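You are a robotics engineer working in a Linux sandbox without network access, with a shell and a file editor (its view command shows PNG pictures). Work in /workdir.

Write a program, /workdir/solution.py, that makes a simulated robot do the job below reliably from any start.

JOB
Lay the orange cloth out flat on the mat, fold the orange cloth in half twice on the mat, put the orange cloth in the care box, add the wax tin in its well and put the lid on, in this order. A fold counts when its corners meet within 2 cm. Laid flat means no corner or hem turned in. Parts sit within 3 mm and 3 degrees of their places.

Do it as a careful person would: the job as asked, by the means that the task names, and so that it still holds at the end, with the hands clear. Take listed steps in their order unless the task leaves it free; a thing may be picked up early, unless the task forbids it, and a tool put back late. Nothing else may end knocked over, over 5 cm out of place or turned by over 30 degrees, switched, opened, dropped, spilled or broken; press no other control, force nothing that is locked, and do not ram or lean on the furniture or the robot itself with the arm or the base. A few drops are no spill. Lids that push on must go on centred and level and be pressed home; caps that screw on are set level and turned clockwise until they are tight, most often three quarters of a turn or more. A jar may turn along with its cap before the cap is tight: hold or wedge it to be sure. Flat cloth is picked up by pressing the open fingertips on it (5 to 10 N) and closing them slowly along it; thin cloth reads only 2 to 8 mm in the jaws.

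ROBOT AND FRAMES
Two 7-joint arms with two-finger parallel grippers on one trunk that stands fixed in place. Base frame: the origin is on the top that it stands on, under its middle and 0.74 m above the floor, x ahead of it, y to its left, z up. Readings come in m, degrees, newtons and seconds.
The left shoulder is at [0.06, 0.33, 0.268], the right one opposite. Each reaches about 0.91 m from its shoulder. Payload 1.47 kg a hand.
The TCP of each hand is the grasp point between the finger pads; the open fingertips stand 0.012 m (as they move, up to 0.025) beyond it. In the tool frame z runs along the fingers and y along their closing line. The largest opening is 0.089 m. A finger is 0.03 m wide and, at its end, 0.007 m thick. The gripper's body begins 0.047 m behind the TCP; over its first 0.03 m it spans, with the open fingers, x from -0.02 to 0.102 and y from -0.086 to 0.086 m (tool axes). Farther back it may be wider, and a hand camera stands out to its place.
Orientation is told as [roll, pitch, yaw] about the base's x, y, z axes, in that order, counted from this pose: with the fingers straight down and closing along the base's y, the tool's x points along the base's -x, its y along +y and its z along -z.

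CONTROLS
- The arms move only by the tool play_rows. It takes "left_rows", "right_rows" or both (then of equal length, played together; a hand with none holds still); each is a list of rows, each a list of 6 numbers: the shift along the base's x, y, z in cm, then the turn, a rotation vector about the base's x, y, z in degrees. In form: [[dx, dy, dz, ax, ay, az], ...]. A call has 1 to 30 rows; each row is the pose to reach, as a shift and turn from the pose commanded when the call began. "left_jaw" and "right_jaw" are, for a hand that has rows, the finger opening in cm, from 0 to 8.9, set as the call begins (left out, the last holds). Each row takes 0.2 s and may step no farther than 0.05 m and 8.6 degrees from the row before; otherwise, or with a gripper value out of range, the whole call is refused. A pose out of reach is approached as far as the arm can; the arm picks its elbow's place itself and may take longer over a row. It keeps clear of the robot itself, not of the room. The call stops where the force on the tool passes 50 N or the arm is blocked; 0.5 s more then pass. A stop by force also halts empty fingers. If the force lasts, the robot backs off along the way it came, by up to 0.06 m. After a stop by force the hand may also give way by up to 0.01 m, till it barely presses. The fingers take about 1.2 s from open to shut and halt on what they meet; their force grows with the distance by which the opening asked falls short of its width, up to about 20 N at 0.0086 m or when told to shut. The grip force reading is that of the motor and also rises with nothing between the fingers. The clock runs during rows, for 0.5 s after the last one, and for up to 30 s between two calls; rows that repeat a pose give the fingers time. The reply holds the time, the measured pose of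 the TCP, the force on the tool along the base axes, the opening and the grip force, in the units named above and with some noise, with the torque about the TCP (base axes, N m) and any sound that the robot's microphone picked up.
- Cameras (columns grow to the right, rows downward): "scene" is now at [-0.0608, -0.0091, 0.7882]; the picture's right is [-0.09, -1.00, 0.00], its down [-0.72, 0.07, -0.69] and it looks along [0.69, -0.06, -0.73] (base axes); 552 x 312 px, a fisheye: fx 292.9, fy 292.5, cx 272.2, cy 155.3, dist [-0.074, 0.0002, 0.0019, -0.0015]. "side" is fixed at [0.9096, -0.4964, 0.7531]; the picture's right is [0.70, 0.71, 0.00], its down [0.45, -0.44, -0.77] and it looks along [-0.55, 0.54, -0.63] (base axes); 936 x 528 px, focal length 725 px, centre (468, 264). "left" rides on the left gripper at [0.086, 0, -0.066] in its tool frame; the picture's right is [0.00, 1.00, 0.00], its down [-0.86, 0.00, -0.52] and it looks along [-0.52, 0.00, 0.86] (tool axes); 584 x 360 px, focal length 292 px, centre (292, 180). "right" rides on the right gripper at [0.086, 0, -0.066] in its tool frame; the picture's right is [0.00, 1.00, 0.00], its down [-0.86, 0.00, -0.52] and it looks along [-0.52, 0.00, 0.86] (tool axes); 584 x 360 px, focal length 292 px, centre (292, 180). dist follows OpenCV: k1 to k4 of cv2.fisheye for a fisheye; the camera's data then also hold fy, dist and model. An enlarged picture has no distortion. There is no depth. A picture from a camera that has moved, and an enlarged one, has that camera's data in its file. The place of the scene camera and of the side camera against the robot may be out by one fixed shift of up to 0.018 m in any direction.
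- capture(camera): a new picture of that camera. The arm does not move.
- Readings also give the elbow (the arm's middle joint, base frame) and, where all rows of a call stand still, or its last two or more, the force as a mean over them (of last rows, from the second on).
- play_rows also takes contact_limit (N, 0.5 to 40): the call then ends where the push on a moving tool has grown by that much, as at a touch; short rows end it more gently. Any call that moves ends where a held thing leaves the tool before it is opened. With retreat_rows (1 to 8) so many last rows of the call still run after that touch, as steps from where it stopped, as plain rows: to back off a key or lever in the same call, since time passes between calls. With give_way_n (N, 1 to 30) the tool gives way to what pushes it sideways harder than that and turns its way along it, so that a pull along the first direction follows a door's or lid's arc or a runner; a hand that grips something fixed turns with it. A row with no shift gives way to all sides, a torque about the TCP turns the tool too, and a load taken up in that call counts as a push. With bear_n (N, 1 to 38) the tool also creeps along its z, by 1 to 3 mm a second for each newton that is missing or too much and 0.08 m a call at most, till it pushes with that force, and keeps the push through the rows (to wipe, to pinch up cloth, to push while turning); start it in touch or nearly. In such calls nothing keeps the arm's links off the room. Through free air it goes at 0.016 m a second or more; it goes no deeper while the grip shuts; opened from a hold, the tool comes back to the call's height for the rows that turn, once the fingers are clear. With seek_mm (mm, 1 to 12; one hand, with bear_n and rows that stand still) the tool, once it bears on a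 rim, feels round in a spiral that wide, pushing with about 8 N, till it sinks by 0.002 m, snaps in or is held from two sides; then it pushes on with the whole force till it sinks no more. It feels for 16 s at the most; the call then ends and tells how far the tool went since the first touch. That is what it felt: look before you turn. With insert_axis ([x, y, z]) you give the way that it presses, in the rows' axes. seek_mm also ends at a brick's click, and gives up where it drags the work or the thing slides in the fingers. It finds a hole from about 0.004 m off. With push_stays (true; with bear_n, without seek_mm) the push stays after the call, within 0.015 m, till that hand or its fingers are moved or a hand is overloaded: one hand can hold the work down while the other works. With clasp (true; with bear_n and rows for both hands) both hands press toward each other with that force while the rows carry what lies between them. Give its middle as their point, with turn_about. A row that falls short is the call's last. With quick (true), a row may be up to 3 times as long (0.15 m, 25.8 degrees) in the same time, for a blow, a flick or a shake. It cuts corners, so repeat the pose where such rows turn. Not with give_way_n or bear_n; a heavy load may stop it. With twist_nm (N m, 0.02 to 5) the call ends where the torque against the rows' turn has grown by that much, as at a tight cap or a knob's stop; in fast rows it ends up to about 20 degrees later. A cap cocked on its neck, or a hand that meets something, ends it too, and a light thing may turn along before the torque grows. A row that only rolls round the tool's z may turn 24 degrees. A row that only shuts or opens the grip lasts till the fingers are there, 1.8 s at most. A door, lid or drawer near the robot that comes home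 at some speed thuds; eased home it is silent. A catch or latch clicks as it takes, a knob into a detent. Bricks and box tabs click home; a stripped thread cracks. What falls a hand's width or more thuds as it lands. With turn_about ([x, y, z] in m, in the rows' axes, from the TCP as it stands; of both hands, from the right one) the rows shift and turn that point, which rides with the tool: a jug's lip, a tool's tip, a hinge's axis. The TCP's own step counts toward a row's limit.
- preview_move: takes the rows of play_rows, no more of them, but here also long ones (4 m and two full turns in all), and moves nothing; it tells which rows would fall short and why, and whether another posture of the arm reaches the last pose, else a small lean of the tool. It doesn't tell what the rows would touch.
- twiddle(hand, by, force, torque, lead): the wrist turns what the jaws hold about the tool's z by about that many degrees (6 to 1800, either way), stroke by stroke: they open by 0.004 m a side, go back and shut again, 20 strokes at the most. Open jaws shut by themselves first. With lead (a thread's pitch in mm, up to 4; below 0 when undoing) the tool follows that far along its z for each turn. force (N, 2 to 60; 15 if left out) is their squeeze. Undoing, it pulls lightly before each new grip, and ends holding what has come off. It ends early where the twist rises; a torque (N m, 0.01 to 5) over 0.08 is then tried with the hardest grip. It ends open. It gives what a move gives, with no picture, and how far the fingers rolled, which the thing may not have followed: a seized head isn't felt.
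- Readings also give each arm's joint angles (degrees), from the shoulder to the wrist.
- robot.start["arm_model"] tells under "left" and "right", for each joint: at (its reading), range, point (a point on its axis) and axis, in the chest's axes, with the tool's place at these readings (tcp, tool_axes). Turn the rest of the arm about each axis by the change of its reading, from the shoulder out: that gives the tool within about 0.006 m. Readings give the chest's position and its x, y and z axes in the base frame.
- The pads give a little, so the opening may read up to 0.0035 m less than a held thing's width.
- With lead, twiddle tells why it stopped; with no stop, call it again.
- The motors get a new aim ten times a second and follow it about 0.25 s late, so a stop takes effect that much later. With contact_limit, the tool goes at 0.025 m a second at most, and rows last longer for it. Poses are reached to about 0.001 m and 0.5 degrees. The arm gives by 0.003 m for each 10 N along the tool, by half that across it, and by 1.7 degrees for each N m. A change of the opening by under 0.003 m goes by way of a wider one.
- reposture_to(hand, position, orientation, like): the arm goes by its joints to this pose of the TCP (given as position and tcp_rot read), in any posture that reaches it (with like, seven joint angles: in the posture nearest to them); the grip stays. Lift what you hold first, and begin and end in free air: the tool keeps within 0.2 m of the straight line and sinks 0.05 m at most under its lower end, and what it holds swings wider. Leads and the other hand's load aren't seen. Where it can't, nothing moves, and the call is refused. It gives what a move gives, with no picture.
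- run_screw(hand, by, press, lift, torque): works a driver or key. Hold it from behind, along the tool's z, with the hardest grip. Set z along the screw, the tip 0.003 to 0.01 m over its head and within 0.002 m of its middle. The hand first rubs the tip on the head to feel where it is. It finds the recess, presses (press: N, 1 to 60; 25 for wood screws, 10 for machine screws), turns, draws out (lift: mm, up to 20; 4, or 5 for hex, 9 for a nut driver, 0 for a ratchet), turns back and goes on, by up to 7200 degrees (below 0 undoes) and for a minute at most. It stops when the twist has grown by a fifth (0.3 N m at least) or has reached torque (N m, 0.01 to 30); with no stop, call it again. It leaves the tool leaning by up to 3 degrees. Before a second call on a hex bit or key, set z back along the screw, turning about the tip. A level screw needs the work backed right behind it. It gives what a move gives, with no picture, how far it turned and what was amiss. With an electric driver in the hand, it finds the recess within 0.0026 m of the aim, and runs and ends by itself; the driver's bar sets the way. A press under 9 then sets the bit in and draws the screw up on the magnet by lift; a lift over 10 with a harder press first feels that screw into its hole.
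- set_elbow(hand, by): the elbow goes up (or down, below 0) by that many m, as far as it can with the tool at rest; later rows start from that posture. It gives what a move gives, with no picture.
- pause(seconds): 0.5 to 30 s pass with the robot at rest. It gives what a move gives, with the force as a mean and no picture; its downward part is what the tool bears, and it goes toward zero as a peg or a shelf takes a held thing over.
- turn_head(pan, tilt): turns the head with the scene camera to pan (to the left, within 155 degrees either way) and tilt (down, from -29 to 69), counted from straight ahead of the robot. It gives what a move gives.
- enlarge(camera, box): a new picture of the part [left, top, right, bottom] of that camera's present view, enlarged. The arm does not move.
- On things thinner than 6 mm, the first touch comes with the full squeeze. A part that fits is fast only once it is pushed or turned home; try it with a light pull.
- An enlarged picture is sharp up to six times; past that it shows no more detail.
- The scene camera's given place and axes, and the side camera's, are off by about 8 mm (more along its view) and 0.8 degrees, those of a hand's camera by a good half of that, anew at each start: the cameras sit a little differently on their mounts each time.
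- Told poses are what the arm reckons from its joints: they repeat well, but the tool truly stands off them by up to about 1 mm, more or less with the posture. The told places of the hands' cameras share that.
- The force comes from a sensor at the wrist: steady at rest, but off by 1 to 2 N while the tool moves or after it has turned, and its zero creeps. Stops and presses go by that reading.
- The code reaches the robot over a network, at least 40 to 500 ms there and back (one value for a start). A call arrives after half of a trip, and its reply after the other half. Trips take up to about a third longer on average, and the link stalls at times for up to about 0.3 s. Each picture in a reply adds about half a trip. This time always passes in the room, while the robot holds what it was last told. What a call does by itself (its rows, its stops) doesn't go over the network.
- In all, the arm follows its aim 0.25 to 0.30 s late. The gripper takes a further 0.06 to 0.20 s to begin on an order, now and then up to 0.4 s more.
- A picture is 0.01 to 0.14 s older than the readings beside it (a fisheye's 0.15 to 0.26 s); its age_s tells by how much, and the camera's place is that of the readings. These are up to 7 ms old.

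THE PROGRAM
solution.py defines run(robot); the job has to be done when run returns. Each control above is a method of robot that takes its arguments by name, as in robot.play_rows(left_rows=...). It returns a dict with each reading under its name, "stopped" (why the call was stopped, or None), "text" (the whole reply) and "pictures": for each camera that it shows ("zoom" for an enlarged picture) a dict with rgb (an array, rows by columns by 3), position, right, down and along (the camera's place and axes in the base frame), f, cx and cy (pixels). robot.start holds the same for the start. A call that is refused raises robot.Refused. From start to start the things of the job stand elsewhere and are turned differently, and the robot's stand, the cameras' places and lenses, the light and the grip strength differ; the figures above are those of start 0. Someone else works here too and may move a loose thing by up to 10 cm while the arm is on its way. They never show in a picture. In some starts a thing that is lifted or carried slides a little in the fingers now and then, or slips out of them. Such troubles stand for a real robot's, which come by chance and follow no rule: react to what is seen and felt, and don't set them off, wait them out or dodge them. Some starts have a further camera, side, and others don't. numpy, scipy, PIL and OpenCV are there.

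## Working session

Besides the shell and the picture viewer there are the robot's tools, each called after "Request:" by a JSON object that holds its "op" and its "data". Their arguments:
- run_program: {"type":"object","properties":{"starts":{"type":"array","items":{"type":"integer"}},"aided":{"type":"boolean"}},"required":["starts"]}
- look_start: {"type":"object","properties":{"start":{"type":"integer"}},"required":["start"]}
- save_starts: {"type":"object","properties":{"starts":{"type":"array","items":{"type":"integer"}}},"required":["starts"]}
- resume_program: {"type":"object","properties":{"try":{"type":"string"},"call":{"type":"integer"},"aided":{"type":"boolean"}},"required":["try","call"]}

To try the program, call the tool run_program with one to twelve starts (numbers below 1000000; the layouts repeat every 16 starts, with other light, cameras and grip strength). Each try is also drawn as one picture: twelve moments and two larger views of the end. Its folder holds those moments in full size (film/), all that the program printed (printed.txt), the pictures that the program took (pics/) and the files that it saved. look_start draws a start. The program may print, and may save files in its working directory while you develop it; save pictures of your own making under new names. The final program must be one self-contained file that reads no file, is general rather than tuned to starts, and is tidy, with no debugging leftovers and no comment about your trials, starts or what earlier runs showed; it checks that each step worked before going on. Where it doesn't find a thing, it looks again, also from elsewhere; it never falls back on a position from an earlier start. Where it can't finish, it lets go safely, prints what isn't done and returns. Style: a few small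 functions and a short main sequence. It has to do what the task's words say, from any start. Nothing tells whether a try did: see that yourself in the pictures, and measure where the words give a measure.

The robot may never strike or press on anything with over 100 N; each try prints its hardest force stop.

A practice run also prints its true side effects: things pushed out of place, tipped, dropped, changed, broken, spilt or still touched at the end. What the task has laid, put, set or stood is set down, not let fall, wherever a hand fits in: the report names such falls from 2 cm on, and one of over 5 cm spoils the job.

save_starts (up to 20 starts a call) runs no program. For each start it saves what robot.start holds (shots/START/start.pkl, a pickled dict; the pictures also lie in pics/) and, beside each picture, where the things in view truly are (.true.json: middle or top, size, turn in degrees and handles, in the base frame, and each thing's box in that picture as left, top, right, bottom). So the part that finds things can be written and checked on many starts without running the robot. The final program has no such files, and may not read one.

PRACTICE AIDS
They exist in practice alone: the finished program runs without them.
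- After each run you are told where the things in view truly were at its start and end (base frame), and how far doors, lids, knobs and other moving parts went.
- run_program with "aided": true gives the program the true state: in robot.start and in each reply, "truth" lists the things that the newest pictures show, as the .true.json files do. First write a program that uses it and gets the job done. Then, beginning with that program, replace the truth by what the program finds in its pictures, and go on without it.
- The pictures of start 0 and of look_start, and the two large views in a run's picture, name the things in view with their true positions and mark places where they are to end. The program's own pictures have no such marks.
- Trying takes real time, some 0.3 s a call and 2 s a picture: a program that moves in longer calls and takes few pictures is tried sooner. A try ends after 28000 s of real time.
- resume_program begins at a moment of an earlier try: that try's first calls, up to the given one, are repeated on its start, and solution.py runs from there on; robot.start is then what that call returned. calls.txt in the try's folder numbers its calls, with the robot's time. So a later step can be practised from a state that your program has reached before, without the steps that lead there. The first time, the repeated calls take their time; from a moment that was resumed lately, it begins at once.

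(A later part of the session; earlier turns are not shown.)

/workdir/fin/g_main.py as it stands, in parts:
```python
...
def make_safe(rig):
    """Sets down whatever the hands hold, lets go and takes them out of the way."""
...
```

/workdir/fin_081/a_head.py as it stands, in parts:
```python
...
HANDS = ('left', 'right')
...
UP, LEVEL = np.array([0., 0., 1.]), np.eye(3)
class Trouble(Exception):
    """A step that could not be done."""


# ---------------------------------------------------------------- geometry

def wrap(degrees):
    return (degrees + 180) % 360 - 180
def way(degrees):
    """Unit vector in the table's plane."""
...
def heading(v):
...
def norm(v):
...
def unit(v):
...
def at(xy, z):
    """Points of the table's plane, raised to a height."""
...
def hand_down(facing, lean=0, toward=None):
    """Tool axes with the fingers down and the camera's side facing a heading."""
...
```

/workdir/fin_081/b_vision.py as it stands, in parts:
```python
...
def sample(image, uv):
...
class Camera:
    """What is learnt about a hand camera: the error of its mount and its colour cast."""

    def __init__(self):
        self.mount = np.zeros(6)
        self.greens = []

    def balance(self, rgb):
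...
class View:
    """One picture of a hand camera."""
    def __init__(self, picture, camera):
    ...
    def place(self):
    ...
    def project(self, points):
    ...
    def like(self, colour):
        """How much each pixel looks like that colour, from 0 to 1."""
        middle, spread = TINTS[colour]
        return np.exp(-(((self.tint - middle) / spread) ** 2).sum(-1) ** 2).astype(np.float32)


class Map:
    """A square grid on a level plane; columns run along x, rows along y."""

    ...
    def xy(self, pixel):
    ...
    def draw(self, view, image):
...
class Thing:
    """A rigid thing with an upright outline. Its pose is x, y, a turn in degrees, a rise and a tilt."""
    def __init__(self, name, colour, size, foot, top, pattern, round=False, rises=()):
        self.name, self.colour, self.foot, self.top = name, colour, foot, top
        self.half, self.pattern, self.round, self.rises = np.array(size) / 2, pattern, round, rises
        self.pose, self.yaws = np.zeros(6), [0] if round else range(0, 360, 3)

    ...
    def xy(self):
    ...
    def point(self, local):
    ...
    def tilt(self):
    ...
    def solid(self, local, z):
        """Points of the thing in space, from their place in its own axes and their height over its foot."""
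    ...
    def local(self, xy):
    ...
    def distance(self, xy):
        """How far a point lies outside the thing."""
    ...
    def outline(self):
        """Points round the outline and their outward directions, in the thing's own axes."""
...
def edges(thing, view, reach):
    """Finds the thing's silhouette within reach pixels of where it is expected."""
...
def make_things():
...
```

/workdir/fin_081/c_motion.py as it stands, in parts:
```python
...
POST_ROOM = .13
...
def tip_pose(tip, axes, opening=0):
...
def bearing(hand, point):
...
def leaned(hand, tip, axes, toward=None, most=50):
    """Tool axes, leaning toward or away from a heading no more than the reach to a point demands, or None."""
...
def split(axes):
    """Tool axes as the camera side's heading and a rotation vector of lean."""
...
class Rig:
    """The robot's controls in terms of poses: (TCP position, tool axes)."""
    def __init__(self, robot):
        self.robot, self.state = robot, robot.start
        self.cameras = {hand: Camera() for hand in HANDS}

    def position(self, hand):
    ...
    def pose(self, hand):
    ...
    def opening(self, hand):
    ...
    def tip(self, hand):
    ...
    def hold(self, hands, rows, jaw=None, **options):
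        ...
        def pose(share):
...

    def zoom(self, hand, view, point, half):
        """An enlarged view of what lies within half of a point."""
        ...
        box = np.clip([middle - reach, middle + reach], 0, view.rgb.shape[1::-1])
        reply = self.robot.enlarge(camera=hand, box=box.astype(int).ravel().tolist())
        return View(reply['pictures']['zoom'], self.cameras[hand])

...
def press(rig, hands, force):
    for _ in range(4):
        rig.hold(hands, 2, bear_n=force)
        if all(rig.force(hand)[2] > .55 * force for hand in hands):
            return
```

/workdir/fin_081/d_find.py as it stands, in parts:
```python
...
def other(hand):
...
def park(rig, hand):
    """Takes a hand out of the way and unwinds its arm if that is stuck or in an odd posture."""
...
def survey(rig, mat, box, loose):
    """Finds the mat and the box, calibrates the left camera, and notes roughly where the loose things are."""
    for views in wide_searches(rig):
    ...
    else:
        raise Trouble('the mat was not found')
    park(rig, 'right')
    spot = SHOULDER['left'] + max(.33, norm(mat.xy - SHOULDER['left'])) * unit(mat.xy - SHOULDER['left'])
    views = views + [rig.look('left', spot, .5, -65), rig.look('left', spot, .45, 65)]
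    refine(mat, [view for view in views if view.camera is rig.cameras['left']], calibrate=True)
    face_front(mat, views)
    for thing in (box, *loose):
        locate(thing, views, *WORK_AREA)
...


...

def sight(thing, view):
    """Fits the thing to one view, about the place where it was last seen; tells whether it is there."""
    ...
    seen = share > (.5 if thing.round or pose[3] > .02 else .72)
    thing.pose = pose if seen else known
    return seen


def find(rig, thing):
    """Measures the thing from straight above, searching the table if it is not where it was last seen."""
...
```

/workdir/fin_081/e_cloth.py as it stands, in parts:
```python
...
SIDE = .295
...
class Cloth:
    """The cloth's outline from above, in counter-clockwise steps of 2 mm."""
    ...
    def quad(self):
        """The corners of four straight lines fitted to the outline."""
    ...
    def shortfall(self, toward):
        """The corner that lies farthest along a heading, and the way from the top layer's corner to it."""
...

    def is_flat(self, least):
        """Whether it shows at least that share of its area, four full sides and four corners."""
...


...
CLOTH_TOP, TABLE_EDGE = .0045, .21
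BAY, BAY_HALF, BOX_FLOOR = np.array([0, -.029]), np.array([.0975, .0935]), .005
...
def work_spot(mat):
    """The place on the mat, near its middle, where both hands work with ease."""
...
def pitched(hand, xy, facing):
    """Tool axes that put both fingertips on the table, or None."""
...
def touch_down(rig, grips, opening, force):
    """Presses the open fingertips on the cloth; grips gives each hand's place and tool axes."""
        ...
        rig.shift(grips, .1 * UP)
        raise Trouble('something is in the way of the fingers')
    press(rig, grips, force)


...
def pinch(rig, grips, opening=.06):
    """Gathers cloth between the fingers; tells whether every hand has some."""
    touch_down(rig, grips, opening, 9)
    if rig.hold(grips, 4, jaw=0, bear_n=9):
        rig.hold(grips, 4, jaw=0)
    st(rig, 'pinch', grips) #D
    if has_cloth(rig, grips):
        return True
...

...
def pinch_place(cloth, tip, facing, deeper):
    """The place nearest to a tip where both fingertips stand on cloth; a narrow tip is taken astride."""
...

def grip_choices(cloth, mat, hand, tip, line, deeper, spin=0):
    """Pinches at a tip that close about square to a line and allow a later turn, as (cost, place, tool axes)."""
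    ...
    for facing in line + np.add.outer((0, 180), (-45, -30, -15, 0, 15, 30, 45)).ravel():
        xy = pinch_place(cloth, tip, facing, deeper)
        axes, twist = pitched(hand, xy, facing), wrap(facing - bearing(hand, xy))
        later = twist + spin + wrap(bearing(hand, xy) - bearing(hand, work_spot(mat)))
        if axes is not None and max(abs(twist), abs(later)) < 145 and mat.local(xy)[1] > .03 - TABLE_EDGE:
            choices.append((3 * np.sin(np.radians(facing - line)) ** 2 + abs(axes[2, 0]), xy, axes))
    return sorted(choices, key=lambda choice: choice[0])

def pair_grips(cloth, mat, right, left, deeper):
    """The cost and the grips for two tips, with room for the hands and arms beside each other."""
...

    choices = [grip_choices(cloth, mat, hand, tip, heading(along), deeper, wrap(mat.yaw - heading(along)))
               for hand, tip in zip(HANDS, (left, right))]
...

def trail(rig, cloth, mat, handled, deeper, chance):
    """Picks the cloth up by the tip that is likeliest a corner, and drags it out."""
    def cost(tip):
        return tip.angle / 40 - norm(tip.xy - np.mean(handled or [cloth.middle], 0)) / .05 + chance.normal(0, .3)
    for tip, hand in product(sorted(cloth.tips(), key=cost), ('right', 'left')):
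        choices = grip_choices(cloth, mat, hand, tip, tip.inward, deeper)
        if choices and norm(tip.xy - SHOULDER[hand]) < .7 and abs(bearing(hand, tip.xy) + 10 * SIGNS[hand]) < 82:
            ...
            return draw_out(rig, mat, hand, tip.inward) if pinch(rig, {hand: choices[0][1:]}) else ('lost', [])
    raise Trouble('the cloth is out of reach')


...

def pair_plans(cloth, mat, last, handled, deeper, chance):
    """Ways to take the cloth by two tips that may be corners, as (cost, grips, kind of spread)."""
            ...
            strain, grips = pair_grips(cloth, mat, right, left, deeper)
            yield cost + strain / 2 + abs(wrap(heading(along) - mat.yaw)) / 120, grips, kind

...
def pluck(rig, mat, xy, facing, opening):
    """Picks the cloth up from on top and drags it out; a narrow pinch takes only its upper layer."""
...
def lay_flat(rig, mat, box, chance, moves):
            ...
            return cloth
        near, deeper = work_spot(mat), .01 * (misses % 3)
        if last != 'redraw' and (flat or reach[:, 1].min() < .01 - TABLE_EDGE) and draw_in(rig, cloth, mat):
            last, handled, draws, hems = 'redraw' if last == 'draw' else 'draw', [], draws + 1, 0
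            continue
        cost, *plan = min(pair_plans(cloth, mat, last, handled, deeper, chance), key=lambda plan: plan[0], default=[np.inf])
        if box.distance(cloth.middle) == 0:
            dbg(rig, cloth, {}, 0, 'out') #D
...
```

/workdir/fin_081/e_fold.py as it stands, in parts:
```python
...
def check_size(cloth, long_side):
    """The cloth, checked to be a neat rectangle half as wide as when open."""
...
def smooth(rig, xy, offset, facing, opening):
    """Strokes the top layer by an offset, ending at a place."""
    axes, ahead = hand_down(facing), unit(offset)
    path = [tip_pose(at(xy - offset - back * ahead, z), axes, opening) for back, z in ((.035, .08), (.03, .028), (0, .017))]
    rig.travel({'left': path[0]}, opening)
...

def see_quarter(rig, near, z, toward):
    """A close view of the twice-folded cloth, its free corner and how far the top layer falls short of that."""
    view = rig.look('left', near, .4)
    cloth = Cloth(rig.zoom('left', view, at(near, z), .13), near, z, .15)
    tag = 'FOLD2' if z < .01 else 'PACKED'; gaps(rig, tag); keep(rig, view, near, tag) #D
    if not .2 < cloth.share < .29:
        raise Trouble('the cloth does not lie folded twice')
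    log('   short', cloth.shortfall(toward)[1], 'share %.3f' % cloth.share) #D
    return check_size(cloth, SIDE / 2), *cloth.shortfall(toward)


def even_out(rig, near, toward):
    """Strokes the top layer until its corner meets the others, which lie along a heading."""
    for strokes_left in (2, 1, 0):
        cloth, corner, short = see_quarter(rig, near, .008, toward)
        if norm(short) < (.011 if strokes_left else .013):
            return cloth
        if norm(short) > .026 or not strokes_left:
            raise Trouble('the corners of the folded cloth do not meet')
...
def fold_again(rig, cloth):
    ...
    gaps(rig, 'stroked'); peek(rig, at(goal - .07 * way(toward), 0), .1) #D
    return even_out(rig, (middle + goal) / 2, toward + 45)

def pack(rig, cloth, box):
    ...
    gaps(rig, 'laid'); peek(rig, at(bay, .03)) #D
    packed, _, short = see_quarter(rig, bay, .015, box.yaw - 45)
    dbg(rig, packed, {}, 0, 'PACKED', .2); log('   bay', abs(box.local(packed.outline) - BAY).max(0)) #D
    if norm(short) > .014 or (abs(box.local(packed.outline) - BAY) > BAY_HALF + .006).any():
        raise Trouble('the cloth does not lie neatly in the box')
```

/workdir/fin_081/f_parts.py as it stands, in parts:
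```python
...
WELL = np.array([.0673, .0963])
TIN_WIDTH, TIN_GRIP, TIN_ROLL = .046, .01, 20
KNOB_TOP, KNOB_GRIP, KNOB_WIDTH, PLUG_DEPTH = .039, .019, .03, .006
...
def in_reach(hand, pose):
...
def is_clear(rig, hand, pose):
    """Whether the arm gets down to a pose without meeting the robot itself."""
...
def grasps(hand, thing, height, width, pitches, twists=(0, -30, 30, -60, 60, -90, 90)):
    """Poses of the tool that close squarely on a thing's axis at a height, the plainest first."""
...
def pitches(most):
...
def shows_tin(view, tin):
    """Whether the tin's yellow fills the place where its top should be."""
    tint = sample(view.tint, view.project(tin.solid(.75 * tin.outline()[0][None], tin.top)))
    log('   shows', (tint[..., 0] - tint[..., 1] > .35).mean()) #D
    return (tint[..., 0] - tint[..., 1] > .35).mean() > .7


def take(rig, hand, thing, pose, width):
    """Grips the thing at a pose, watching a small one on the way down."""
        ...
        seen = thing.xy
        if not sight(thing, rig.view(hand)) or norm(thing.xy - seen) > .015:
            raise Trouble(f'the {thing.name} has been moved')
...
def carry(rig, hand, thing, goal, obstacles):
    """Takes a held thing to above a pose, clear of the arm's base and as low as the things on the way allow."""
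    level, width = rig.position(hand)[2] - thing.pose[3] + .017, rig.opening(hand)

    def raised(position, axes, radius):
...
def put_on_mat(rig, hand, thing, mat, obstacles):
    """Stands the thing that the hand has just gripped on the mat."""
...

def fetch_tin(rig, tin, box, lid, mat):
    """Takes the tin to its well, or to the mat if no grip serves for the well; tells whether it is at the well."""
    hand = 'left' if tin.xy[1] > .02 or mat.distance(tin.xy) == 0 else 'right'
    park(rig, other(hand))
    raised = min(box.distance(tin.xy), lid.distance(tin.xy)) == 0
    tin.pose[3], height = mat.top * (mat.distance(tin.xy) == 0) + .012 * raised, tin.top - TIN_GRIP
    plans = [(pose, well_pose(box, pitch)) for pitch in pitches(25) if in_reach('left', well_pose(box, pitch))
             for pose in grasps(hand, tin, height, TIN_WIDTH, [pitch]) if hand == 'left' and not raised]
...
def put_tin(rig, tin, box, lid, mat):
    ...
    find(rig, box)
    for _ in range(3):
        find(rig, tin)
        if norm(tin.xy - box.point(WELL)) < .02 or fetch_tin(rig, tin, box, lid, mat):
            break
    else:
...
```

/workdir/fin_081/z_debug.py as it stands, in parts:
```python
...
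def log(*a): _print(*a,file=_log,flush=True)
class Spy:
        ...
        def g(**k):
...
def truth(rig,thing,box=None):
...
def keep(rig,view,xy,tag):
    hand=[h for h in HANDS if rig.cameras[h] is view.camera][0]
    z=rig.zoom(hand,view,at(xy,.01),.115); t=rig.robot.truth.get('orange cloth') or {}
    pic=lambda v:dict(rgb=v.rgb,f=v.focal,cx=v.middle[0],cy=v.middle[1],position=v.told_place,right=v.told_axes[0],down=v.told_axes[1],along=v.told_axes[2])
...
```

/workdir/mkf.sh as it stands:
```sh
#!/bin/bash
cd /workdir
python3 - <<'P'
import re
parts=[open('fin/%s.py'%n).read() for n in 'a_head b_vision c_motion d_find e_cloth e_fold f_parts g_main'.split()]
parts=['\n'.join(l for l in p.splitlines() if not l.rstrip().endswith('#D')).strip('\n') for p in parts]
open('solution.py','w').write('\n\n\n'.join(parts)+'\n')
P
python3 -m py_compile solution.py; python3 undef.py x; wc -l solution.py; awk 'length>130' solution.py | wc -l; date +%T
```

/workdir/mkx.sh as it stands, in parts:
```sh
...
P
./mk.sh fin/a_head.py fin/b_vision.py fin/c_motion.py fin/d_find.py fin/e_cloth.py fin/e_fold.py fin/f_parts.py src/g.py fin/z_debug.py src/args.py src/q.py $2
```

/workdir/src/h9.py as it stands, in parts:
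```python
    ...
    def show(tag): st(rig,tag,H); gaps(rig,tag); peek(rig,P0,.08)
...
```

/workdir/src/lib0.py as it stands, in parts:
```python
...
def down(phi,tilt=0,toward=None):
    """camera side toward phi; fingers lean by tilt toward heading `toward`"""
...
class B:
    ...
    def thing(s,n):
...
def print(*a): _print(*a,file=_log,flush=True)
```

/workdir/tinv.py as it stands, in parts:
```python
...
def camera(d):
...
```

View /workdir/tmp/m.png

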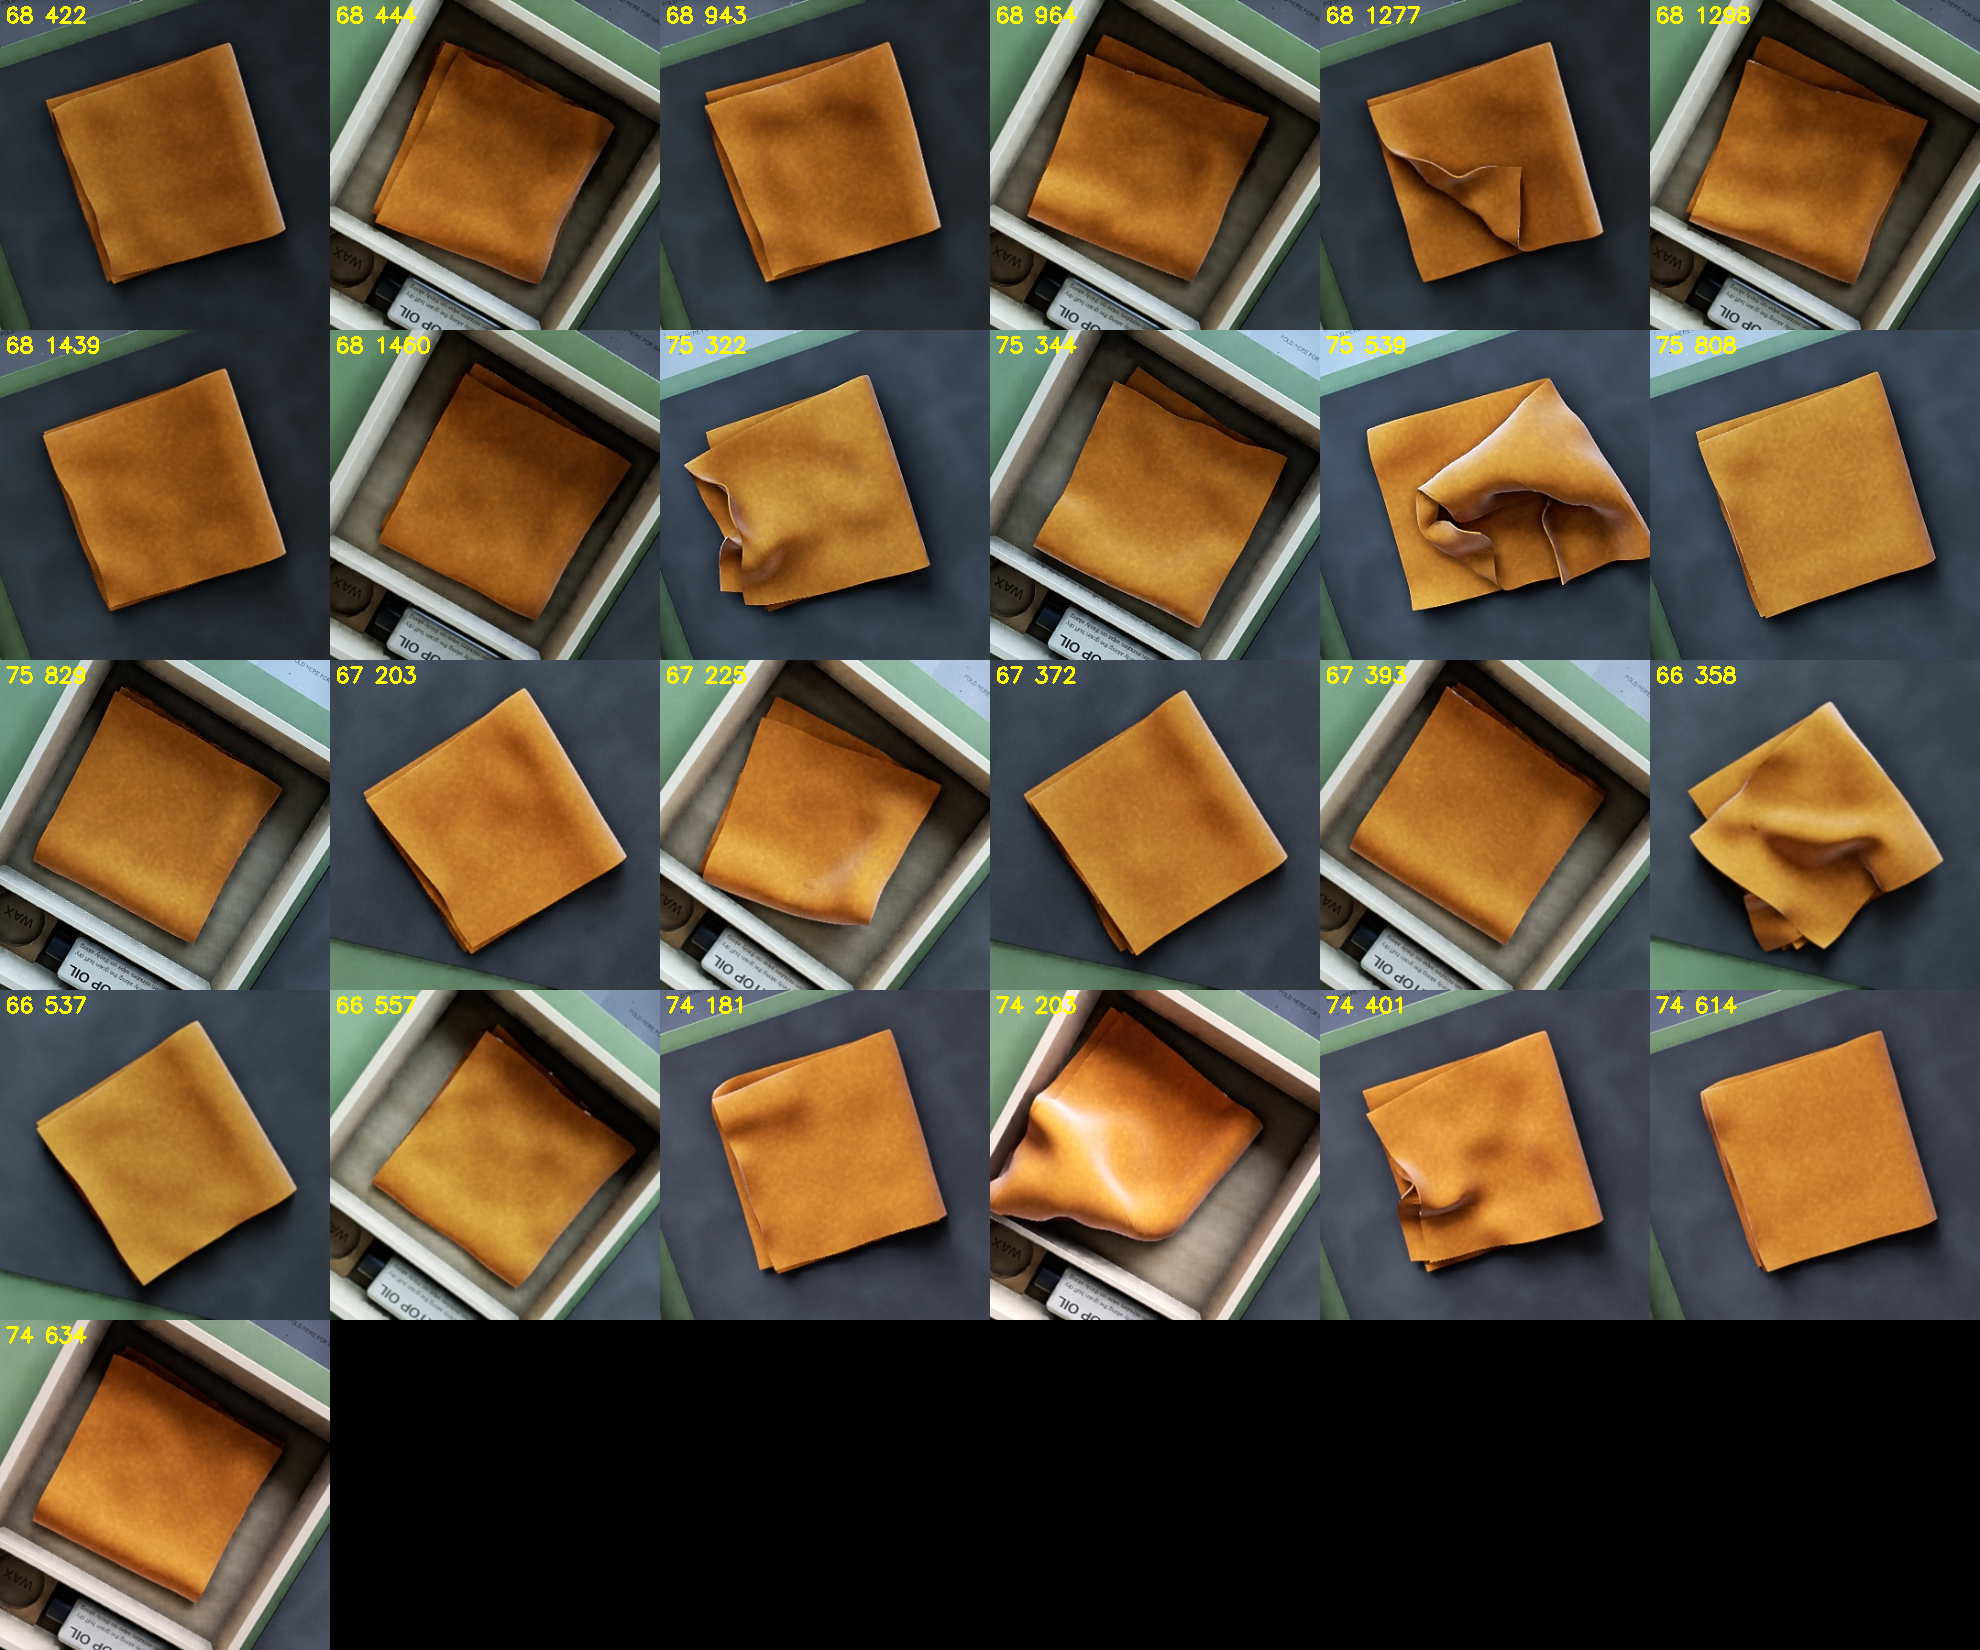

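```bash
cd /workdir && python3 - <<'E'
def sub(p,*pairs):
    s=open(p).read()
    for a,b in pairs:
        assert a in s,(p,a)
        s=s.replace(a,b)
    open(p,'w').write(s)
sub('fin/b_vision.py',
 ("""    def __init__(self):
        self.mount = np.zeros(6)
        self.greens = []
""","""    def __init__(self, hand):
        self.hand, self.mount, self.greens = hand, np.zeros(6), []
"""),
 ("""        return np.exp(-(((self.tint - middle) / spread) ** 2).sum(-1) ** 2).astype(np.float32)
""","""        return np.exp(-(((self.tint - middle) / spread) ** 2).sum(-1) ** 2).astype(np.float32)

    def yellow(self, points):
        return sample(self.tint[..., 0] - self.tint[..., 1], self.project(points)) > .35
"""),
 ("self.pose, self.yaws = np.zeros(6), [0] if round else range(0, 360, 3)","self.pose, self.yaws, self.fallen = np.zeros(6), [0] if round else range(0, 360, 3), False"))
sub('fin/c_motion.py',("{hand: Camera() for hand in HANDS}","{hand: Camera(hand) for hand in HANDS}"),
 ("def zoom(self, hand, view, point, half):","def zoom(self, view, point, half):"),
 ("enlarge(camera=hand,","enlarge(camera=view.camera.hand,"),("View(reply['pictures']['zoom'], self.cameras[hand])","View(reply['pictures']['zoom'], view.camera)"))
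sub('fin/z_debug.py',("rig.zoom(hand,view,","rig.zoom(view,"))
sub('fin/d_find.py',
 ('''def sight(thing, view):''','''def lies_on_side(tin, view, near):
    """Whether the tin shows near a place as a rectangle; if so, its frame's x is set along its axis."""
    grid = Map(near, .06, .0005, .028)
    for contour in cv2.findContours(view.yellow(grid.points).astype(np.uint8), cv2.RETR_EXTERNAL, cv2.CHAIN_APPROX_NONE)[0]:
        middle, sizes, angle = cv2.minAreaRect(contour)
        if (abs(np.sort(sizes) * grid.cell - [.036, .047]) < .005).all() and cv2.contourArea(contour) > .86 * np.prod(sizes):
            tin.pose = np.r_[grid.xy(middle), angle + 90 * (sizes[0] > sizes[1]), 0, 0, 0]
            return True
    return False


def sight(thing, view):'''),
 ("""    thing.pose = pose if seen else known
    return seen
""","""    thing.pose = pose if seen else known
    thing.fallen = thing.round and share < .8 and any(lies_on_side(thing, view, fit[1][:2]) for fit in fits)
    return seen or thing.fallen
"""))
sub('fin/e_cloth.py',
 ('''    def is_flat(self, least):''','''    def creases(self):
        """How much of its inner part, in square centimetres, shows sharp edges."""
        grey = np.log(cv2.GaussianBlur(self.view.rgb.mean(2).astype(np.float32), (0, 0), 1.5) + 5)
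        slope = np.hypot(*np.gradient(self.grid.draw(self.view, grey)))
        return ((slope > .08) * cv2.erode(self.mask, np.ones((41, 41), np.uint8))).sum() * (100 * self.grid.cell) ** 2

    def is_flat(self, least):'''),
 ('''    touch_down(rig, grips, opening, 9)
    if rig.hold(grips, 4, jaw=0, bear_n=9):''','''    try:
        touch_down(rig, grips, opening, 9)
    except Blocked:
        return False
    if rig.hold(grips, 4, jaw=0, bear_n=9):'''),
 ("raise Trouble('something is in the way of the fingers')","raise Blocked('something is in the way of the fingers')"),
 ('''def grip_choices(cloth, mat, hand, tip, line, deeper, spin=0):''','''def meets_box(box, xy, axes):
    """Whether the fingers or the gripper's body would come down on the box when pinching at a place."""
    fingers = product((-.015, .015), (-.04, 0, .04), (0, -.03, -.06))
    body = product((-.02, .04, .102), (-.086, 0, .086), (-.068,))
    points = at(xy, CLOTH_TOP + .015 * abs(axes[2, 0])) + np.array([*fingers, *body]) @ axes.T
    return ((points[:, 2] < box.top + .005) & (box.distance(points) < .008)).any()


def grip_choices(cloth, mat, box, hand, tip, line, misses, spin=0):'''),
 ("xy = pinch_place(cloth, tip, facing, deeper)\n","xy = pinch_place(cloth, tip, facing, .01 * (misses % 3))\n"),
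 ("""        if axes is not None and max(abs(twist), abs(later)) < 145 and mat.local(xy)[1] > .03 - TABLE_EDGE:
""","""        if (axes is not None and max(abs(twist), abs(later)) < 145
                and mat.local(xy)[1] > .03 - TABLE_EDGE and not meets_box(box, xy, axes)):
"""),
 ("def pair_grips(cloth, mat, right, left, deeper):","def pair_grips(cloth, mat, box, right, left, misses):"),
 ("grip_choices(cloth, mat, hand, tip, heading(along), deeper,","grip_choices(cloth, mat, box, hand, tip, heading(along), misses,"),
 ("def trail(rig, cloth, mat, handled, deeper, chance):","def trail(rig, cloth, mat, box, handled, misses, chance):"),
 ("""/ .05 + chance.normal(0, .3)
""","""/ .05 + chance.normal(0, .3 + misses // 2)
"""),
 ("grip_choices(cloth, mat, hand, tip, tip.inward, deeper)","grip_choices(cloth, mat, box, hand, tip, tip.inward, misses)"),
 ("    raise Trouble('the cloth is out of reach')\n","    return pluck(rig, mat, cloth.middle, bearing('left', cloth.middle), .06)\n"),
 ("def pair_plans(cloth, mat, last, handled, deeper, chance):","def pair_plans(cloth, mat, box, last, handled, misses, chance):"),
 ("pair_grips(cloth, mat, right, left, deeper)","pair_grips(cloth, mat, box, right, left, misses)"),
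 ("yield cost + strain / 2 + abs(wrap(heading(along) - mat.yaw)) / 120, grips, kind","yield cost + strain / 2 + abs(wrap(heading(along) - mat.yaw)) / 120 + misses // 3, grips, kind"),
 ("        near, deeper = work_spot(mat), .01 * (misses % 3)\n","        near = work_spot(mat)\n"),
 ("        cost, *plan = min(pair_plans(cloth, mat, last, handled, deeper, chance), key=lambda plan: plan[0], default=[np.inf])\n",
  "        plans = pair_plans(cloth, mat, box, last, handled, misses, chance)\n        cost, *plan = min(plans, key=lambda plan: plan[0], default=[np.inf])\n"),
 ("trail(rig, cloth, mat, handled, deeper, chance)","trail(rig, cloth, mat, box, handled, misses, chance)"),
 ("""    park(rig, 'right')
    if pinch(rig, {'left': (xy, hand_down(facing))}, opening):
""","""    park(rig, 'right')
    axes = pitched('left', xy, facing)
    if axes is None:
        raise Trouble('the cloth is out of reach')
    if pinch(rig, {'left': (xy, axes)}, opening):
"""))
sub('fin/a_head.py',('''    """A step that could not be done."""
''','''    """A step that could not be done."""


class Blocked(Trouble):
    """The fingers met something on their way down."""
'''))
sub('fin/e_fold.py',
 ("    axes, ahead = hand_down(facing), unit(offset)\n","    axes, ahead = leaned('left', at(xy, .01), hand_down(facing)), unit(offset)\n"),
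 ("rig.zoom('left', view, at(near, z), .13)","rig.zoom(view, at(near, z), .13)"),
 ("if not .2 < cloth.share < .29:","if not .2 < cloth.share < .3 or cloth.creases() > 1:"),
 ("    return check_size(cloth, SIDE / 2), *cloth.shortfall(toward)\n","    return cloth, *cloth.shortfall(toward)\n"),
 ("def even_out(rig, near, toward):","def even_out(rig, near, z, toward):"),
 ("see_quarter(rig, near, .008, toward)","see_quarter(rig, near, z, toward)"),
 ("""(.011 if strokes_left else .013):
            return cloth
""","""(.011 if strokes_left else .013):
            return check_size(cloth, SIDE / 2)
"""),
 ("even_out(rig, (middle + goal) / 2, toward + 45)","even_out(rig, (middle + goal) / 2, .008, toward + 45)"),
 ("    packed, _, short = see_quarter(rig, bay, .015, box.yaw - 45)\n","    packed = even_out(rig, bay, .015, box.yaw - 45)\n"),
 ("if norm(short) > .014 or (abs(","if (abs("))
sub('fin/f_parts.py',
 ('''    """Whether the tin's yellow fills the place where its top should be."""
    tint = sample(view.tint, view.project(tin.solid(.75 * tin.outline()[0][None], tin.top)))
    log('   shows', (tint[..., 0] - tint[..., 1] > .35).mean()) #D
    return (tint[..., 0] - tint[..., 1] > .35).mean() > .7
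''','''    """Whether the tin fills the place where its top should be; where the camera post may hide it, no table must show."""
    top = tin.solid(.75 * tin.outline()[0][None], tin.top)
    log('   shows', view.yellow(top).mean(), sample(view.like('table'), view.project(top)).mean()) #D
    if norm(tin.xy) < POST_ROOM + .04:
        return sample(view.like('table'), view.project(top)).mean() < .25
    return view.yellow(top).mean() > .7
'''),
 ("if not sight(thing, rig.view(hand)) or norm(thing.xy - seen) > .015:","if not sight(thing, rig.view(hand)) or thing.fallen or norm(thing.xy - seen) > .015:"),
 ("    level, width = rig.position(hand)[2] - thing.pose[3] + .017, rig.opening(hand)\n","    level, width = (rig.position(hand) - thing.solid([0, 0], 0)) @ thing.tilt()[:, 2] + .017, rig.opening(hand)\n"),
 ('''def fetch_tin(rig, tin, box, lid, mat):
    """Takes the tin to its well, or to the mat if no grip serves for the well; tells whether it is at the well."""
    hand = 'left' if tin.xy[1] > .02 or mat.distance(tin.xy) == 0 else 'right'
    park(rig, other(hand))
    raised = min(box.distance(tin.xy), lid.distance(tin.xy)) == 0
    tin.pose[3], height = mat.top * (mat.distance(tin.xy) == 0) + .012 * raised, tin.top - TIN_GRIP
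''','''def top_end(rig, tin, view):
    """The heading toward the top of a fallen tin, told by the seam of its cap."""
    view = rig.zoom(view, tin.solid([0, 0], TIN_WIDTH), .04)
    along, across = np.meshgrid(np.linspace(-.012, .012, 121), np.linspace(-.009, .009, 37))
    ridge = tin.solid(np.dstack([along, across]), TIN_WIDTH - .001)
    grey = np.log(sample(view.rgb.mean(2).astype(np.float32), view.project(ridge)) + 5).mean(0)
    seam = gaussian_filter1d(grey, 1) - gaussian_filter1d(grey, 5)
    log('   seam', along[0, seam.argmin()], seam.min(), seam[:60].min(), seam[60:].min(), tin.pose) #D
    return tin.yaw + 180 * (along[0, seam.argmin()] < 0)


def stand_up(rig, hand, tin, top, mat, obstacles):
    """Tips a fallen tin, whose top points along a heading, so far that it settles on its foot on the mat."""
    tilted = Thing(tin.name, tin.colour, 2 * tin.half, tin.foot, tin.top, tin.pattern)
    tilted.pose[4:] = np.radians(TIN_TIP) * way(top + 90)
    tilted.pose[[0, 1, 3]] = tin.solid([0, 0], TIN_WIDTH / 2) - tilted.tilt() @ UP * .026
    poses = [tip_pose(tin.solid([0, 0], TIN_WIDTH / 2 - .007), hand_down(top + side, lean, top + 180), TIN_WIDTH)
             for lean, side in ((30, 0), (30, 180), (15, 0), (45, 180), (0, 0))]
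    take(rig, hand, tilted, next((pose for pose in poses if in_reach(hand, pose) and is_clear(rig, hand, pose)), None), TIN_WIDTH)
    put_on_mat(rig, hand, tilted, mat, obstacles)
    tin.pose = tilted.pose


def fetch_tin(rig, tin, view, box, lid, mat):
    """Takes the tin to its well, or to the mat if no grip serves for the well; tells whether it is at the well."""
    hand = 'left' if tin.xy[1] > .02 or mat.distance(tin.xy) == 0 else 'right'
    raised = min(box.distance(tin.xy), lid.distance(tin.xy)) == 0
    tin.pose[3], height = mat.top * (mat.distance(tin.xy) == 0) + .012 * raised, tin.top - TIN_GRIP
    top = tin.fallen and top_end(rig, tin, view)
    park(rig, other(hand))
    if tin.fallen:
        stand_up(rig, hand, tin, top, mat, [box, lid])
        return False
'''),
 ("TIN_WIDTH, TIN_GRIP, TIN_ROLL = .046, .01, 20","TIN_WIDTH, TIN_GRIP, TIN_ROLL, TIN_TIP = .046, .01, 20, 60"),
 ("""    for _ in range(3):
        find(rig, tin)
        if norm(tin.xy - box.point(WELL)) < .02 or fetch_tin(rig, tin, box, lid, mat):
""","""    for _ in range(4):
        view = find(rig, tin)
        if norm(tin.xy - box.point(WELL)) < .02 and not tin.fallen or fetch_tin(rig, tin, view, box, lid, mat):
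"""))
E
./mkf.sh; cat > tq.py <<'E'
import glob,json,cv2,numpy as np,re
exec(open('solution.py').read())
def load(p,cam):
    j=json.load(open(p[:-4]+'.json')); j['rgb']=cv2.imread(p)[...,::-1].copy(); return View(j,cam)
for s in range(64,76):
    d='runs/081_start%d/pics/'%s; cam=Camera('left')
    for p in sorted(glob.glob(d+'0[01]*_left.png'))[1:6]: load(p,cam)
    for p in sorted(glob.glob(d+'*_zoom.png'),key=lambda p:int(p.split('/')[-1].split('_')[0])):
        v=load(p,cam); h,w=v.rgb.shape[:2]; ray=np.r_[(np.array([w,h])/2-v.middle)/v.focal,1]@v.axes(); xy=(v.place()+ray*(.01-v.place()[2])/ray[2])[:2]
        inbox=xy[0]>.6 or xy[1]>.42; c=Cloth(v,xy,.015 if inbox else .008,.15)
        tw=(0 if xy[0]>.6 else 45) if inbox else 135
        q=c.quad(); ex=np.sort(norm(q-np.roll(q,1,0)))-SIDE/2
        print(s,p.split('/')[-1][:-9],'box' if inbox else 'mat','share %.3f crease %.2f'%(c.share,c.creases()),'short',(c.shortfall(tw)[1]*1000).round(),'ex',(ex[[0,3]]*1000).round())
E
python3 tq.py; python3 - <<'E'
import re
L=open('/workdir/runs/081_start67/calls.txt').read().splitlines()
print([l for l in L if 'enlarge' in l])
E
cat mkx.sh src/x7.py
```

```text
unused ['run']
1463 solution.py
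2
02:53:38
64 364 mat share 0.237 crease 0.00 short [-2.  5.] ex [-9.  1.]
64 385 box share 0.235 crease 0.00 short [12. -2.] ex [-12.   3.]
65 199 mat share 0.237 crease 0.00 short [-4. 13.] ex [-10.  -1.]
65 212 mat share 0.239 crease 0.00 short [-3.  6.] ex [-8.  1.]
65 234 box share 0.234 crease 0.00 short [12. -1.] ex [-13.   4.]
66 358 mat share 0.259 crease 10.97 short [-41.  26.] ex [-11.  13.]
66 537 mat share 0.260 crease 0.00 short [-1.  3.] ex [-1.  6.]
66 557 box share 0.251 crease 0.00 short [4. 1.] ex [-2.  4.]
67 203 mat share 0.250 crease 0.00 short [-4.  6.] ex [-3.  2.]
67 225 box share 0.229 crease 0.00 short [14. -7.] ex [-16.   9.]
67 372 mat share 0.251 crease 0.00 short [-2.  8.] ex [-6.  5.]
67 393 box share 0.242 crease 0.00 short [ 6. -4.] ex [-8.  4.]
68 422 mat share 0.244 crease 0.00 short [-3.  7.] ex [-5.  1.]
68 444 box share 0.233 crease 0.00 short [ 5. 13.] ex [-9.  3.]
68 943 mat share 0.252 crease 0.00 short [-4.  9.] ex [-4.  5.]
68 964 box share 0.234 crease 0.00 short [17. 18.] ex [-10.   4.]
68 1277 mat share 0.242 crease 14.19 short [-1.  1.] ex [-5.  1.]
68 1298 box share 0.236 crease 0.00 short [20.  4.] ex [-10.   6.]
68 1439 mat share 0.246 crease 0.00 short [-4.  4.] ex [-2. -0.]
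68 1460 box share 0.240 crease 0.00 short [11.  1.] ex [-8.  8.]
69 195 mat share 0.257 crease 0.00 short [-1. 12.] ex [-2.  5.]
69 216 box share 0.236 crease 0.00 short [ 3. -0.] ex [-9. -1.]
71 206 mat share 0.255 crease 0.00 short [-2.  5.] ex [-3.  6.]
71 228 box share 0.245 crease 0.00 short [ 7. -4.] ex [-8.  6.]
72 194 mat share 0.257 crease 0.00 short [-1.  9.] ex [-2.  6.]
72 215 box share 0.239 crease 0.00 short [ 5. -3.] ex [-10.   1.]
73 191 mat share 0.248 crease 0.00 short [-3.  8.] ex [-3.  2.]
73 213 box share 0.226 crease 0.00 short [2. 2.] ex [-11.  -3.]
74 181 mat share 0.265 crease 0.00 short [-4.  8.] ex [1. 9.]
74 203 box share 0.233 crease 0.10 short [3. 8.] ex [-67.  42.]
74 401 mat share 0.257 crease 5.13 short [-42.  10.] ex [-1.  7.]
74 614 mat share 0.258 crease 0.00 short [-2.  6.] ex [1. 5.]
74 634 box share 0.237 crease 0.00 short [1. 1.] ex [-9. -0.]
75 322 mat share 0.254 crease 0.50 short [-4.  5.] ex [-4.  7.]
75 344 box share 0.253 crease 0.00 short [16.  6.] ex [-3. 12.]
75 539 mat share 0.294 crease 26.37 short [-2.  1.] ex [-3. 53.]
75 808 mat share 0.256 crease 0.00 short [-2.  4.] ex [-2.  6.]
75 829 box share 0.238 crease 0.00 short [5. 1.] ex [-7.  1.]
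['167 403.2 s enlarge', '187 441.0 s enlarge', '324 763.6 s enlarge', '344 799.3 s enlarge']
#!/bin/bash
sed "/^def run/,\$d" fin/g_main.py > src/g.py
# mkx.sh RUN_startN experiment.py : builds a resume experiment with that run's calibration
python3 - "$1" <<'P'
import re,sys,json
m=[l for l in open('/workdir/runs/%s/log.txt'%sys.argv[1]) if l.startswith('mat ')][0]
open('/workdir/src/args.py','w').write('ARGS=%r\n'%[json.loads(x) for x in re.findall(r'\[[^\]]*\]',m)])
P
./mk.sh fin/a_head.py fin/b_vision.py fin/c_motion.py fin/d_find.py fin/e_cloth.py fin/e_fold.py fin/f_parts.py src/g.py fin/z_debug.py src/args.py src/q.py $2
def run(robot):
    rig,mat,box,lid,tin=resumed(robot,*ARGS[:4]); lid.pose[:3]=ARGS[4][:3]; tin.pose[:2]=ARGS[5][:2]
    persist(rig,8,put_tin,tin,box,lid,mat); log('DONE tin')
```

```bash
cd /workdir && sed -i 's/cloth.creases() > 1:/cloth.creases() > .3:/' fin/e_fold.py && cat > src/x9.py <<'E'
def tip_over(rig,tin,mat,box,lid,twists):
    find(rig,tin); hand='left' if tin.xy[1]>.02 or mat.distance(tin.xy)==0 else 'right'; park(rig,other(hand))
    tin.pose[3]=mat.top*(mat.distance(tin.xy)==0)
    pose=next(p for p in grasps(hand,tin,.014,TIN_WIDTH,pitches(45),twists) if is_clear(rig,hand,p)); take(rig,hand,tin,pose,TIN_WIDTH)
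    f,lean=split(pose[1]); fake=Thing(tin.name,tin.colour,2*tin.half,tin.foot,tin.top,tin.pattern)
    fake.pose[4:]=np.radians(66)*way(f+90); fake.pose[[0,1,3]]=tin.solid([0,0],.016)-fake.tilt()@UP*.028
    put_on_mat(rig,hand,fake,mat,[box,lid]); tin.pose[:2]=fake.xy; log('TIPPED, top toward',f+fake.yaw+180); truth(rig,tin)
def attempt(rig,f,*a):
    try: f(rig,*a); log('DONE',f.__name__,rig.state['clock'])
    except Exception: import traceback; log('FAILED',f.__name__,traceback.format_exc()[-700:]); make_safe(rig)
def run(robot):
    rig=Rig(Spy(robot)); mat,box,lid,tin=make_things(); rig.hold(HANDS,1)
    survey(rig,mat,box,[lid,tin]); log('mat', mat.pose.tolist(), rig.cameras['left'].mount.tolist(), rig.cameras['left'].greens[0].tolist(), 'box', box.pose.tolist(), 'lid', lid.pose.tolist(), 'tin', tin.pose.tolist())
    if rig.state['clock']>200: attempt(rig,even_out,box.point(BAY),.015,box.yaw-45)
    attempt(rig,tip_over,tin,mat,box,lid,(0,-30,30,-60,60))
    attempt(rig,persist,2,put_tin,tin,box,lid,mat)
E
sed "/^def run/,\$d" fin/g_main.py > src/g.py; cat > mky.sh <<'E'
sed "/^def run/,\$d" fin/g_main.py > src/g.py
./mk.sh fin/a_head.py fin/b_vision.py fin/c_motion.py fin/d_find.py fin/e_cloth.py fin/e_fold.py fin/f_parts.py src/g.py fin/z_debug.py src/q.py $1
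E
chmod +x mky.sh; ./mky.sh src/x9.py; python3 - <<'E'
src=open('/workdir/solution.py').read(); import os; os.chdir('/workdir/tmp'); exec(src)
mat,box,lid,tin=make_things(); box.pose[:3]=.66,.266,45
print(box.distance(np.array([[.66,.266,0],[.3,0,0]])), meets_box(box,np.array([.59,.115]),hand_down(0)), meets_box(box,np.array([.5,.16]),hand_down(-45)))
t=Thing('a','brass',(.046,.046),0,0,[]); t.pose[4:]=np.radians(60)*way(0+90); print(t.tilt()@UP, hand_down(0,30,180)[:,2], (t.tilt().T@hand_down(0,30,180))[:,2], t.tilt().T@[1,0,0])
E
```

```text
02:54:03
[0.     0.3371] False False
[ 0.866 -0.     0.5  ] [-0.5    0.    -0.866] [ 0.5   -0.    -0.866] [0.5   0.    0.866]
```

Request:
{"op": "resume_program", "data": {"try": "081_start67", "call": 187, "aided": true}}

```text
start 67: the program ran to its end; ended at 596 s after 104 calls; force stops 0; side effects: none; picture: runs/082_start67/film.png
truly, at the start (base frame, m): orange cloth middle [0.226, -0.206, 0.02], its own corners [[0.228, -0.321, 0.001], [0.264, -0.239, 0.001], [0.175, -0.099, 0.001], [0.162, -0.204, 0.034]], 23% lying open; mat top [0.403, 0.064, 0.003], turned 45.0 degrees; care box top [0.681, 0.245, 0.005], turned 45.0 degrees; wax tin middle [0.102, -0.055, 0.016], turned -109.0 degrees; box lid middle [0.399, 0.476, 0.02], turned 73.0 degrees; oil flask middle [0.57, 0.312, 0.018], turned 45.0 degrees; care box middle [0.66, 0.266, 0.028], turned 45.0 degrees
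truly, at the end (base frame, m): orange cloth middle [0.701, 0.245, 0.012], its own corners [[0.797, 0.261, 0.006], [0.786, 0.269, 0.011], [0.8, 0.256, 0.008], [0.798, 0.258, 0.007]], 25% lying open; mat top [0.403, 0.064, 0.003], turned 45.0 degrees; care box top [0.681, 0.245, 0.005], turned 45.0 degrees; wax tin middle [0.641, 0.382, 0.021], turned -139.0 degrees; box lid middle [0.399, 0.476, 0.02], turned 73.0 degrees; oil flask middle [0.568, 0.31, 0.018], turned 45.0 degrees; care box middle [0.661, 0.266, 0.028], turned 45.0 degrees
```

```bash
cd /workdir; d=$(ls -d runs/* | tail -1); echo $d; cut -c1-230 $d/log.txt | grep -v -E "sight|face|print"
```

```text
runs/082_start67
   found care box [ 0.0006 -0.0001 -0.0484  0.      0.      0.    ]
mat [0.40238598895746175, 0.06381252905612322, 44.9594760385626, 0.0, 0.0, 0.0] [-0.0038582591600673263, 0.009435292462451643, -0.011232921285781646, 0.00446133023324823, 0.004613879915846276, -0.0007529682337167501] [-0.278427481
   gaps PACKED [[781, 272, 6], [770, 280, 11], [784, 267, 8], [782, 269, 7]] [14, 6, 3, 19, 17, 3] 0.25 0.047
   short [ 0.0131 -0.0079] share 0.231
   gaps PACKED [[789, 267, 6], [778, 275, 11], [792, 262, 8], [790, 264, 7]] [14, 6, 3, 19, 17, 3] 0.25 0.045
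   short [ 0.0136 -0.008 ] share 0.230
   gaps PACKED [[797, 261, 6], [786, 269, 11], [800, 256, 8], [798, 258, 7]] [14, 6, 3, 19, 17, 3] 0.25 0.045
   short [ 0.0121 -0.008 ] share 0.229
FAILED even_out Traceback (most recent call last):
  File "solution.py", line 1591, in attempt
    try: f(rig,*a); log('DONE',f.__name__,rig.state['clock'])
         ~^^^^^^^^
  File "solution.py", line 1156, in even_out
    raise Trouble('the corners of the folded cloth do not meet')
<run_path>.Trouble: the corners of the folded cloth do not meet

   found wax tin [ 0.0037  0.0012 55.58    0.      0.      0.    ]
   last look [-0.0005 -0.0003] [ 0.0032  0.0008 54.9387  0.      0.      0.    ]
   shows 1.0 0.0
   took [ 0.1054 -0.0537  0.0145] F[-0.3, -0.1, 0.1] o=0.0445 t 533.4 # 61
      true {'centre': [0.105, -0.055, 0.016], 'size': [0.046, 0.046, 0.032], 'yaw': -111.0, 'tilt': 0, 'foot_top_z': [0.0, 0.032]} 
   carried [0.3007 0.0057 0.0425] F[0.2, -0.3, -0.5] o=0.0445 t 541.5 # 65
      true {'centre': [0.299, 0.004, 0.041], 'size': [0.046, 0.046, 0.032], 'yaw': -147.0, 'tilt': 57, 'foot_top_z': [0.01, 0.073]} 
TIPPED, top toward 228.90825955213165
      true {'centre': [0.325, 0.025, 0.019], 'size': [0.046, 0.046, 0.032], 'yaw': -142.0, 'tilt': 0, 'foot_top_z': [0.003, 0.035]} 
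DONE tip_over 547.9
   found care box [ 0.0004 -0.0002 -0.0486  0.      0.      0.    ]
   found wax tin [ -0.0003   0.0003 169.5095   0.       0.       0.    ]
   tin plan left (np.float64(-49.017089879545374), array([ 0., -0.,  0.])) True
   last look [ 0.0004 -0.    ] [  0.0001   0.0003 230.8503   0.003    0.       0.    ]
   shows 1.0 0.0
   took [0.3253 0.0249 0.0252] F[-0.2, -0.4, 0.0] o=0.0456 t 570.8 # 85
      true {'centre': [0.325, 0.025, 0.019], 'size': [0.046, 0.046, 0.032], 'yaw': -142.0, 'tilt': 0, 'foot_top_z': [0.003, 0.035]} 
   carried [0.6338 0.3759 0.096 ] F[0.1, -0.3, -0.3] o=0.0456 t 577.6 # 88
      true {'centre': [0.635, 0.377, 0.09], 'size': [0.046, 0.046, 0.032], 'yaw': -138.0, 'tilt': 20, 'foot_top_z': [0.067, 0.113]} 
   tin down 0.0022 [0.634  0.3752 0.0377] F[-1.1, 0.9, 2.8] o=0.0456 t 581.4 # 91
      true {'centre': [0.635, 0.377, 0.032], 'size': [0.046, 0.046, 0.032], 'yaw': -138.0, 'tilt': 20, 'foot_top_z': [0.009, 0.055]} in box [-0.0065 -0.0001] yaw 177.0
      true {'centre': [0.641, 0.382, 0.021], 'size': [0.046, 0.046, 0.032], 'yaw': -139.0, 'tilt': 0, 'foot_top_z': [0.005, 0.037]} in box [ 0.0013 -0.0008] yaw 176.0
   rub 0 -0.0006 [-3.1 -0.4  5.2]
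      true {'centre': [0.641, 0.382, 0.021], 'size': [0.046, 0.046, 0.032], 'yaw': -139.0, 'tilt': 0, 'foot_top_z': [0.005, 0.037]} in box [ 0.0006 -0.0001] yaw 176.0
DONE persist 595.5
```

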